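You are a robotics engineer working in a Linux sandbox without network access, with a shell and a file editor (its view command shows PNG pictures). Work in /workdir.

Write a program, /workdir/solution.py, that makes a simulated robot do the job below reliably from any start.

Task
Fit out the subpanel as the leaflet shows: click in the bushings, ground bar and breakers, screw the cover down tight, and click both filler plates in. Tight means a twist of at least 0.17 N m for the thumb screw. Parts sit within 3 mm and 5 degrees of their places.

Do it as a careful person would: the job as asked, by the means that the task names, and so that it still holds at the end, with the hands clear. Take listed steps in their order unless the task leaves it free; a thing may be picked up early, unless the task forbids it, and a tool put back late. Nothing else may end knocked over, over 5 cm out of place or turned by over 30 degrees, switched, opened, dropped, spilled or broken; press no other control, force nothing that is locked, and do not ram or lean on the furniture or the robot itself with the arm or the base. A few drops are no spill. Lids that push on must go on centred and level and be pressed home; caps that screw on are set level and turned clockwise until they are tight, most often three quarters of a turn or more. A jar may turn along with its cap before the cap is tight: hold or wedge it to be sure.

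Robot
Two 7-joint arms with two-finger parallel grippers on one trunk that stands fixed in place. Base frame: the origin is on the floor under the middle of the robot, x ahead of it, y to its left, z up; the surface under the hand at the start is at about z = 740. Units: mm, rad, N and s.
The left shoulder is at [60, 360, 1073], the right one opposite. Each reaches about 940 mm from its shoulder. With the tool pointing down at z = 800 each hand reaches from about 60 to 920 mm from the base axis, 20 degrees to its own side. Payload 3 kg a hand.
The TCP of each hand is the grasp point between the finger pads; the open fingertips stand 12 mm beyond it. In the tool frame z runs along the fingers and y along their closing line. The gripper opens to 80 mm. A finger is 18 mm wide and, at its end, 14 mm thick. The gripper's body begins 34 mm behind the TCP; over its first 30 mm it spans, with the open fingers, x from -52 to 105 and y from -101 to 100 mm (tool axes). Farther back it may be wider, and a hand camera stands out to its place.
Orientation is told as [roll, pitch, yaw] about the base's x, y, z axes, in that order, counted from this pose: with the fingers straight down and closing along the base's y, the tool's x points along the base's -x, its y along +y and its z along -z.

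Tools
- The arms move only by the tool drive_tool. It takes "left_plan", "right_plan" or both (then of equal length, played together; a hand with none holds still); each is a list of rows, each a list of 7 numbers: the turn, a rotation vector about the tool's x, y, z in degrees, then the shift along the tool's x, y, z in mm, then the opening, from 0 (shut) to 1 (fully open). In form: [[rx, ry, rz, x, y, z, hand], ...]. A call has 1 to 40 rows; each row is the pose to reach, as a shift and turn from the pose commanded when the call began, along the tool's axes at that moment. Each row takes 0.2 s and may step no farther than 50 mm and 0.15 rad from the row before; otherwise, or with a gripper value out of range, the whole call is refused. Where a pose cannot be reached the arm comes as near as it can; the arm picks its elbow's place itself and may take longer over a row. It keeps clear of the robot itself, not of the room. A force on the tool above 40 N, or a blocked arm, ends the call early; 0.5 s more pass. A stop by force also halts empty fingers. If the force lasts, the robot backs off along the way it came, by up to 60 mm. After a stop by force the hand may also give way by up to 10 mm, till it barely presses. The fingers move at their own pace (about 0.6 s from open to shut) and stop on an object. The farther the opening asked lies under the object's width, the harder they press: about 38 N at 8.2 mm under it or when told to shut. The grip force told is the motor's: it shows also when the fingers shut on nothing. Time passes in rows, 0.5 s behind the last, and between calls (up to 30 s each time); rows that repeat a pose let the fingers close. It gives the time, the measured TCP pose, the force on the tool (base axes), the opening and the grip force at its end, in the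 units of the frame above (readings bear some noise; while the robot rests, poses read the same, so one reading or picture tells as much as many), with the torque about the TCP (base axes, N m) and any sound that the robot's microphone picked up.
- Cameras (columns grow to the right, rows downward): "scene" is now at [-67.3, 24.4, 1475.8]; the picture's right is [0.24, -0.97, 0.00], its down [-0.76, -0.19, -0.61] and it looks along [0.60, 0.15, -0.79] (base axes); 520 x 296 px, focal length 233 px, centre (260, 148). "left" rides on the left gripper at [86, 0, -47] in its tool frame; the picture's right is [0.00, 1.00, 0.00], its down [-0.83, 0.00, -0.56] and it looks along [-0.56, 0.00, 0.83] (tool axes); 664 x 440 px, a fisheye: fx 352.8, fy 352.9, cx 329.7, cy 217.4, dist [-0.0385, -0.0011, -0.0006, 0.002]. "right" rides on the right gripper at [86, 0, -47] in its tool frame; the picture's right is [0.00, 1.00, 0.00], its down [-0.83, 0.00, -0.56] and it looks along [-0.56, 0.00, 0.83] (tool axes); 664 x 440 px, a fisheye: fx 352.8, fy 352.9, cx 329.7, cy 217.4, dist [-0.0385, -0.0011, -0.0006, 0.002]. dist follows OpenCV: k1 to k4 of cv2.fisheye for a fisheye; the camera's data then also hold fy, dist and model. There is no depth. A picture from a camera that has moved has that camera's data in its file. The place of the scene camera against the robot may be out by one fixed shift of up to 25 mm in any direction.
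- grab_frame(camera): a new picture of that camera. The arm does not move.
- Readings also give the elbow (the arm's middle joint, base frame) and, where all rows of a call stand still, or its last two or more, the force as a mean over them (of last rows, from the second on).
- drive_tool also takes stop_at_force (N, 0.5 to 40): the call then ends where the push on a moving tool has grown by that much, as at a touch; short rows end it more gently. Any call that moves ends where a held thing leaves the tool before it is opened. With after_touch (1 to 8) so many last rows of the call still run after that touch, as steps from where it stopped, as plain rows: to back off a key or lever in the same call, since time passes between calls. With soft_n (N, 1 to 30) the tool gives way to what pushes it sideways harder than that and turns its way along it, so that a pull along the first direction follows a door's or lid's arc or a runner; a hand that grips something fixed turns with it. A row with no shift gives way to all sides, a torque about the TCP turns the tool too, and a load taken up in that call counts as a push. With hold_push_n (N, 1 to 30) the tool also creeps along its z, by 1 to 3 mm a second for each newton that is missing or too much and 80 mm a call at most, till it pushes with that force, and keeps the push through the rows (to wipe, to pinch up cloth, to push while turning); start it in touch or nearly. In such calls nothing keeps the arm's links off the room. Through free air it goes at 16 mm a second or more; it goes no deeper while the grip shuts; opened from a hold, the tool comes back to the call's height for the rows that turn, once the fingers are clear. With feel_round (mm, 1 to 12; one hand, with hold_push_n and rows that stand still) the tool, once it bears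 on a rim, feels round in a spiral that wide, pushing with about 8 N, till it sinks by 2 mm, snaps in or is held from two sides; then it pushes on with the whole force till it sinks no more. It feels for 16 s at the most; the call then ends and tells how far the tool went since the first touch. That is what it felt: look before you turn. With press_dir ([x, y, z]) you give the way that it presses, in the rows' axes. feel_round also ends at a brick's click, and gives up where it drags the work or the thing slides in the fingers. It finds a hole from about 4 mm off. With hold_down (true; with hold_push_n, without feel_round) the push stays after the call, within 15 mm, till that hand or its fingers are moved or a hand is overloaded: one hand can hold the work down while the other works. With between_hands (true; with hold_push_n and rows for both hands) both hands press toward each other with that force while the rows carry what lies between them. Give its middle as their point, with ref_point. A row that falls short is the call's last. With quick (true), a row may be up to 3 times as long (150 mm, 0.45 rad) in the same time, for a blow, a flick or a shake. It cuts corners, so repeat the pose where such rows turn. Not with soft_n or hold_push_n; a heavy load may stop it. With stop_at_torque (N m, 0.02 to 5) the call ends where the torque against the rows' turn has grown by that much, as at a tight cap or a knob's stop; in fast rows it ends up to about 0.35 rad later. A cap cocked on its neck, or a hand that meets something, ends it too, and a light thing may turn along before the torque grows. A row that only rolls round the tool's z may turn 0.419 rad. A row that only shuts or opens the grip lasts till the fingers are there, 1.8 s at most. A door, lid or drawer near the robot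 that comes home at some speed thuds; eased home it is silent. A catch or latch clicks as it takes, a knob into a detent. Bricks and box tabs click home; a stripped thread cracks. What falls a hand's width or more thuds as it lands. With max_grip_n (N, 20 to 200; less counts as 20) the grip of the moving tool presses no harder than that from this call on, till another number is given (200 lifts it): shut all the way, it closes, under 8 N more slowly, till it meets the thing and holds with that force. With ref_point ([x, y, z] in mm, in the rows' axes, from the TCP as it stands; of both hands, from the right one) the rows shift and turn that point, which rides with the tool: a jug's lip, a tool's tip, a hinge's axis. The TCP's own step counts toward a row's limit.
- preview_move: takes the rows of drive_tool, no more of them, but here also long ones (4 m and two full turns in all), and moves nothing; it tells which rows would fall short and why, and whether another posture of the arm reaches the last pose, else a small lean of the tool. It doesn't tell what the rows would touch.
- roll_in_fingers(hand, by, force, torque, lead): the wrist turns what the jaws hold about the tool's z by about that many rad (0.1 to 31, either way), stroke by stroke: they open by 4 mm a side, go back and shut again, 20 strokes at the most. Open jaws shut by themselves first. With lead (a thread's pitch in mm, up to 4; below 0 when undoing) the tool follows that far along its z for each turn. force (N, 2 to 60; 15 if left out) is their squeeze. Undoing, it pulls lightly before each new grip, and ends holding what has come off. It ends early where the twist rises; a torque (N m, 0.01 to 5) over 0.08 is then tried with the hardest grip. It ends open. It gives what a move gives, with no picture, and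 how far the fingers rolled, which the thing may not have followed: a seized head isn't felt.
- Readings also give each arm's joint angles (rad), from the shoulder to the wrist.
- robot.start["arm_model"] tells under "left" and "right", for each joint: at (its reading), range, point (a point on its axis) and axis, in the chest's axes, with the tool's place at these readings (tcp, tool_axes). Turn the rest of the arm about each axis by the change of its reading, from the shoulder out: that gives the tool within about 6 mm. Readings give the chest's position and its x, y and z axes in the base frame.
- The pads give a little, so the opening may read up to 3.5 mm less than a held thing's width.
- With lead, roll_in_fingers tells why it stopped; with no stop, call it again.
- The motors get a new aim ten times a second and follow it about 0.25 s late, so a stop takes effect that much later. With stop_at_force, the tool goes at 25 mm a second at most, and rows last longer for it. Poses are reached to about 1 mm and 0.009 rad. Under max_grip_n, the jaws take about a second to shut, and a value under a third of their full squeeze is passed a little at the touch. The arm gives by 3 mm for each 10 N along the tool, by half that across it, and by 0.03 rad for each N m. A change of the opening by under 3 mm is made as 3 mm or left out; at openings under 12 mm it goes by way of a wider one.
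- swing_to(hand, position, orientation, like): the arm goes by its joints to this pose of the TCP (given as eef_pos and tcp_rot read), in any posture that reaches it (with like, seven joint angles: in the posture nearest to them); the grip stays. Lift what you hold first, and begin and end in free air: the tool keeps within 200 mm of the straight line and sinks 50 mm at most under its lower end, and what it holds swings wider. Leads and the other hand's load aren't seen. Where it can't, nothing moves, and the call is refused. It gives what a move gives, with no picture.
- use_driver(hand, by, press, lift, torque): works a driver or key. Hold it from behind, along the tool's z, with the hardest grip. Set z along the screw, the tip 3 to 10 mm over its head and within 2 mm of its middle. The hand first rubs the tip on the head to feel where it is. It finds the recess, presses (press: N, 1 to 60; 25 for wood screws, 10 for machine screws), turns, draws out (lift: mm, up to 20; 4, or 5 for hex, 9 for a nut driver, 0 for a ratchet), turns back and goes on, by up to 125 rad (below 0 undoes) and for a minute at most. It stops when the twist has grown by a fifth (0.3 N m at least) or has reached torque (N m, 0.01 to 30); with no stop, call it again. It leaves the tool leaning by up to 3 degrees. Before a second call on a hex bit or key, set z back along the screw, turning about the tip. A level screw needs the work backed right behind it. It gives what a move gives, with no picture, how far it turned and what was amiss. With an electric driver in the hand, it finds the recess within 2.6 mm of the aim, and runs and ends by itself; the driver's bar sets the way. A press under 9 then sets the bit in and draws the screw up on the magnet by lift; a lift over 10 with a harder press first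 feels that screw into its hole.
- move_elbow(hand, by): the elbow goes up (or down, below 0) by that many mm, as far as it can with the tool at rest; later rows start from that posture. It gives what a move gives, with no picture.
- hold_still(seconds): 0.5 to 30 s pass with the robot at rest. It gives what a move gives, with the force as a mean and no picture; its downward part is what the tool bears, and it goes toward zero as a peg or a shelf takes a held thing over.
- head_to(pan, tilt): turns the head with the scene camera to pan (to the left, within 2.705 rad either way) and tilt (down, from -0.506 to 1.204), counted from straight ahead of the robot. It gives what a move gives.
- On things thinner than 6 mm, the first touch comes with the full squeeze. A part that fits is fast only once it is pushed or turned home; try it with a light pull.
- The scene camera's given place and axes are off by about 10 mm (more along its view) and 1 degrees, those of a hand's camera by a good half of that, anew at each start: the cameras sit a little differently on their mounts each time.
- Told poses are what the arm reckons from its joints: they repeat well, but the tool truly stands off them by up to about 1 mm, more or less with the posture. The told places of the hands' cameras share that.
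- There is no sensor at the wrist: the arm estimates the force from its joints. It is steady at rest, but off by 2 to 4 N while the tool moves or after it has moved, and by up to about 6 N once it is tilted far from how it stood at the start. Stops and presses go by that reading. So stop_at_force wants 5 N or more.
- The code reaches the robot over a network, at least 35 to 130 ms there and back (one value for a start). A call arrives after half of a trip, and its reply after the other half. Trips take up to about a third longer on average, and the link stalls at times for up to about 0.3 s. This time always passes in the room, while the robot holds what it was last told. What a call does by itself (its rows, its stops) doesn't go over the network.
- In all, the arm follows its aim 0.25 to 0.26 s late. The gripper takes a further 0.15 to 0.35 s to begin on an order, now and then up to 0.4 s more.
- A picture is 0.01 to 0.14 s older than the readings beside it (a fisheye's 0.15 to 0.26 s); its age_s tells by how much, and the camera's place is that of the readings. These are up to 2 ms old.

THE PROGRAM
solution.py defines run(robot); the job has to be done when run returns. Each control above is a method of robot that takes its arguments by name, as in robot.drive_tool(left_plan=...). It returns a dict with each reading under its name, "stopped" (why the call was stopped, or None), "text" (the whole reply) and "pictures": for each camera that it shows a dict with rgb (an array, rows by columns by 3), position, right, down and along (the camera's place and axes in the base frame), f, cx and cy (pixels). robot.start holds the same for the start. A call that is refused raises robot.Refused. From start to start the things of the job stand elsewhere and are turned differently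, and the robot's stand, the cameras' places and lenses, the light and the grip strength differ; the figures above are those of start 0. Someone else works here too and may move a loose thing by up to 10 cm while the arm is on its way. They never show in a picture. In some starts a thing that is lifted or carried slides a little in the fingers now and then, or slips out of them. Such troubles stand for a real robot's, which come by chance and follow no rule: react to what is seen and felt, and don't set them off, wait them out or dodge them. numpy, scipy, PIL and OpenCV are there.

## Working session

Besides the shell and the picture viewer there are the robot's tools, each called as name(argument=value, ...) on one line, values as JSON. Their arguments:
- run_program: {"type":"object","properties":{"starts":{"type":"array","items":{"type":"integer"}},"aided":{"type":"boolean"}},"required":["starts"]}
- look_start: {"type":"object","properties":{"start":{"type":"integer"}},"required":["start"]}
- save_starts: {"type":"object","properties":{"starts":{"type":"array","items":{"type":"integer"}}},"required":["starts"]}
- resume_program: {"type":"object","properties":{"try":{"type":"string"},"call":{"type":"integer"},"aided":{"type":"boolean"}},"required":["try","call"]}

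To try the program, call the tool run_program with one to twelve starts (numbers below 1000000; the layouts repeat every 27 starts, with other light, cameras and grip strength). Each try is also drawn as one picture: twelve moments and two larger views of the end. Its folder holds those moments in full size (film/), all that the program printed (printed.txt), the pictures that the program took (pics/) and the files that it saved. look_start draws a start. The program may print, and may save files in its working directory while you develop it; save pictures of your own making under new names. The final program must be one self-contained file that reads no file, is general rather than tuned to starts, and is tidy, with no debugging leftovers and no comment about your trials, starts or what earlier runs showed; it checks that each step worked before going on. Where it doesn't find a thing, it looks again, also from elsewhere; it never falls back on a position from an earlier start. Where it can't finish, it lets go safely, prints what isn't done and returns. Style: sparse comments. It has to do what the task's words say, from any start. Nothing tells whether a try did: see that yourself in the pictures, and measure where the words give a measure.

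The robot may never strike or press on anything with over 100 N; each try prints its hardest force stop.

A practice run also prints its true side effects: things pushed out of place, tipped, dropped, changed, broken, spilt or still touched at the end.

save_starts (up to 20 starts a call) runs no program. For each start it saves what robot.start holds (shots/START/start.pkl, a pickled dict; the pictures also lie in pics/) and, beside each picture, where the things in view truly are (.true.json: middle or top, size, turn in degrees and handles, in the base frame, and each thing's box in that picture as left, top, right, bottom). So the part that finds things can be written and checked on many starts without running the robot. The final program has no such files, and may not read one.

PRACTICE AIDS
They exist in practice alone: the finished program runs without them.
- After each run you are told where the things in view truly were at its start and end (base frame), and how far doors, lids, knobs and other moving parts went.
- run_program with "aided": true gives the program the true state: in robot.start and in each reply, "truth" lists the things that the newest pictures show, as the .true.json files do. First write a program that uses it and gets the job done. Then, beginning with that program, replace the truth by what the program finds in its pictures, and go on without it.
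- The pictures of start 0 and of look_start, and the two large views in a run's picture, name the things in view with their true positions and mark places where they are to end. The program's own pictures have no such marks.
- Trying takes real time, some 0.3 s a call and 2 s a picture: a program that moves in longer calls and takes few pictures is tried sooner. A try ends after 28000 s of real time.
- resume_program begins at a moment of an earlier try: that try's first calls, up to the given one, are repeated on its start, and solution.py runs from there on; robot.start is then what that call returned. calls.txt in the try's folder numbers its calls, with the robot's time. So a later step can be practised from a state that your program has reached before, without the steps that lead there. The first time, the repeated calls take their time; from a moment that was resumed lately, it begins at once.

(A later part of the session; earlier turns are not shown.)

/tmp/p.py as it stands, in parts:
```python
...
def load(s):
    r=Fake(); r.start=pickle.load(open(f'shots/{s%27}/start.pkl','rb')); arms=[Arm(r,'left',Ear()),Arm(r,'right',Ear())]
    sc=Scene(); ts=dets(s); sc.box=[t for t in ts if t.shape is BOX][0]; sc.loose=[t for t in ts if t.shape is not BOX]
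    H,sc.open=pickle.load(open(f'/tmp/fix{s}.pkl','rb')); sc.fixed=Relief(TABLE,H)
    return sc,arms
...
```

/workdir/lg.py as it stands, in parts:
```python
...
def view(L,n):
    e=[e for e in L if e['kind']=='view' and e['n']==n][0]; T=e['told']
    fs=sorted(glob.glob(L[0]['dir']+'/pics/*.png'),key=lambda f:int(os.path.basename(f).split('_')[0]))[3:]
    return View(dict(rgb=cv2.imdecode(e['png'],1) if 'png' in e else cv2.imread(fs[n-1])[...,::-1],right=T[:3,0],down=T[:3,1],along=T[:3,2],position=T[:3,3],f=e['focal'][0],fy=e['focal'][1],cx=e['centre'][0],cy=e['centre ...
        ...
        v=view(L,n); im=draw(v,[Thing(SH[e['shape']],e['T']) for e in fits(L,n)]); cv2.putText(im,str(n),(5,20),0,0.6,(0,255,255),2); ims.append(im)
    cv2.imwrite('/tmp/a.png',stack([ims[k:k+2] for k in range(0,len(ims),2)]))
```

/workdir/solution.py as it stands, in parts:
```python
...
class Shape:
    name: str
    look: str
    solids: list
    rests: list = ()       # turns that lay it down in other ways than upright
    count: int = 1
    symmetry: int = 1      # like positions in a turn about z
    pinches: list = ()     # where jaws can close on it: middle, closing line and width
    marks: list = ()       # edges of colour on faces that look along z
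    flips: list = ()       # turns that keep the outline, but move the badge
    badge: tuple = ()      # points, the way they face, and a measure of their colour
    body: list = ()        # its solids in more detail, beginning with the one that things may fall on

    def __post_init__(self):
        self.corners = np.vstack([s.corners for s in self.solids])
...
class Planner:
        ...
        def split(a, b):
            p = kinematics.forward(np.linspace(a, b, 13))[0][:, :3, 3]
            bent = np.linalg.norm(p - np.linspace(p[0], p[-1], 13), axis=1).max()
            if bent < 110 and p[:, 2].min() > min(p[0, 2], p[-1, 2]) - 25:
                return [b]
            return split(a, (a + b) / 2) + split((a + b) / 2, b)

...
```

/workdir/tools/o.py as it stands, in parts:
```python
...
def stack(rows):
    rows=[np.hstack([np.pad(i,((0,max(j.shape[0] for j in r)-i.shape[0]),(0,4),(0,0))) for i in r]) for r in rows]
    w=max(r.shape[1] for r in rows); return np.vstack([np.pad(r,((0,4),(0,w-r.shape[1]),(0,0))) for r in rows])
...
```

```bash
cd /workdir; export OMP_NUM_THREADS=1; cat > /tmp/ver.py <<'E'
import glob,json,os,cv2,numpy as np
B={204:(590,80),205:(590,30),206:(590,80),207:(590,30),208:(640,30),209:(590,-20),210:(590,180),211:(590,80),212:(590,130),213:(590,80)}
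def proj(j,P):
    R=np.array([j['right'],j['down'],j['along']]); q=(P-np.array(j['position']))@R.T
    r=np.hypot(q[...,0],q[...,1])+1e-9; th=np.arctan2(r,q[...,2]); k=j['dist']
    d=th*(1+k[0]*th**2+k[1]*th**4+k[2]*th**6+k[3]*th**8)
    return np.stack([j['f']*d*q[...,0]/r+j['cx'],j['fy']*d*q[...,1]/r+j['cy']],-1).astype(np.float32),th
def top(f,j,bx,by,z):
    u,v=np.meshgrid(np.arange(170,-170,-1.1),np.arange(110,-110,-1.1)); P=np.stack([bx+v,by+u,np.full_like(u,z)],-1)
    m,th=proj(j,P); return cv2.remap(cv2.imread(f),m[...,0],m[...,1],cv2.INTER_LINEAR)
rows=[]
for s,(bx,by) in B.items():
    d=glob.glob(f'runs/05[67]_start{s}')[0]; fs=sorted([f for f in glob.glob(d+'/pics/*.png') if 'scene' not in f],key=lambda f:int(os.path.basename(f).split('_')[0]))[28:]
    best={}
    for f in fs:
        j=json.load(open(f[:-3]+'json')); e=np.array(j['position'])
        for key,P,side in (('bush',np.array([(bx+71+a,by+y+b,763) for y in (90,30,-30,-90) for a,b in ((9,0),(-9,0),(0,9),(0,-9))]),1),('bar',np.array([(bx-75,by+y,760) for y in np.linspace(-50,50,16)]),-1)):
            m,th=proj(j,P)
            if th.max()>1.0 or (m<5).any() or (m>(659,435)).any(): continue
            im=cv2.imread(f); g=im[m[:,1].astype(int),m[:,0].astype(int)].min(1).reshape(4,4).max(1)
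            ref=proj(j,np.array([(bx+side*73,by+y,763.) for y in ((60,0,-60) if side>0 else (100,-100,110))]))[0].clip(0,(663,439)).astype(int)
            score=float(g.min())-float(np.median(im[ref[:,1],ref[:,0]].min(1)))
            if score>best.get(key,(-999,))[0]: best[key]=(score,f,j)
    ims=[]
    for key,z in (('bush',763),('bar',760)):
        im=top(best[key][1],best[key][2],bx,by,z) if key in best else np.zeros((200,310,3),np.uint8)
        cv2.putText(im,f"{s} {os.path.basename(best[key][1])[:-4] if key in best else ''}",(4,105),0,0.45,(0,255,255),1); ims.append(im)
    rows.append(np.hstack(ims))
cv2.imwrite('/tmp/a.png',np.vstack([np.hstack(rows[k:k+2]) for k in range(0,10,2)]))
ims=[]
for s in B:
    f=sorted(glob.glob(f'runs/05[67]_start{s}/film/*.png'))[-1]; im=cv2.imread(f); h,w=im.shape[:2]
    ims.append(cv2.resize(im[int(.15*h):int(.7*h),int(.3*w):int(.7*w)],(312,244),interpolation=cv2.INTER_CUBIC)); cv2.putText(ims[-1],str(s),(4,16),0,0.5,(0,255,255),2)
ims+= [np.zeros_like(ims[0])]*2
cv2.imwrite('/tmp/b.png',np.vstack([np.hstack(ims[k:k+4]) for k in (0,4,8)]))
E
python /tmp/ver.py; cat runs/05[67]_start*/printed.txt | grep -c "slipped"; grep -l "slipped" runs/05[67]_start*/printed.txt | wc -l; cat runs/05[67]_start*/printed.txt | grep -v slipped | sed 's/the \(left\|right\) hand/hand/' | sort | uniq -c; cmp solution.py keep/final_056.py && cmp solution.py runs/057_start213/solution.py && echo same
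```

```text
24
5
      2 hand did not get hold of the bushing
      1 hand did not get hold of the ground bar
      1 hand met something on its way to the green double breaker
      1 hand met something on its way to the orange double breaker
      1 the thumb screw does not go into corner 3
same
```

View /tmp/a.png

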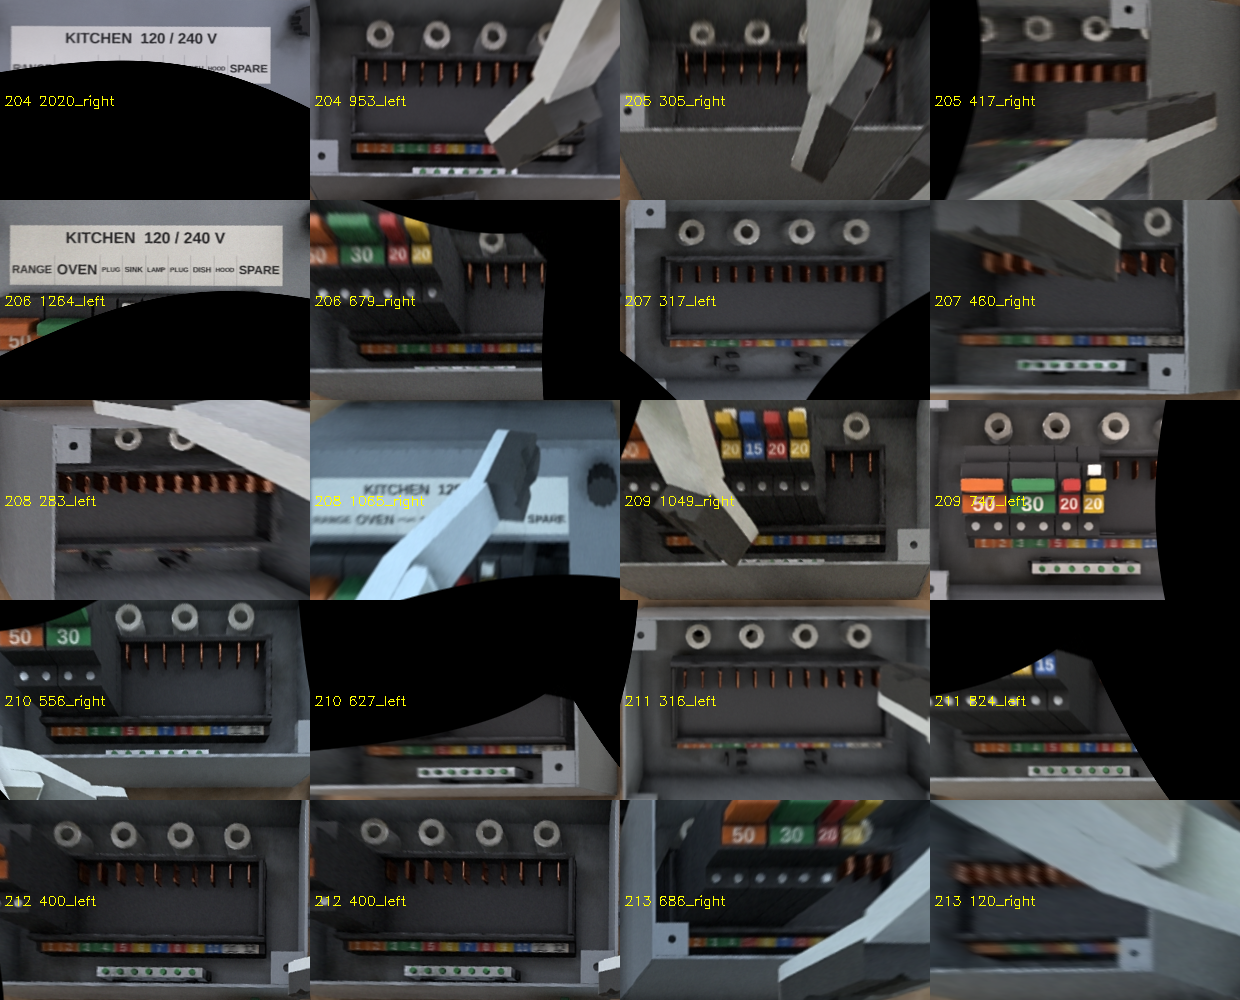

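View /tmp/b.png

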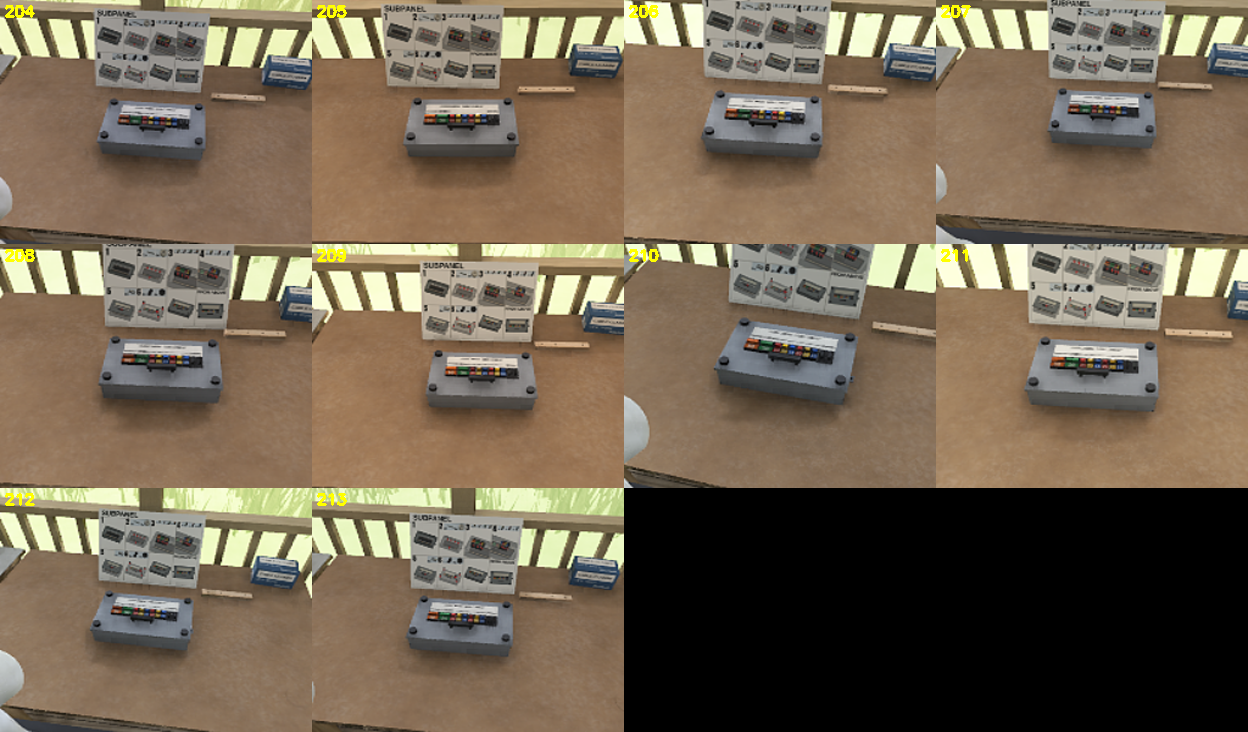

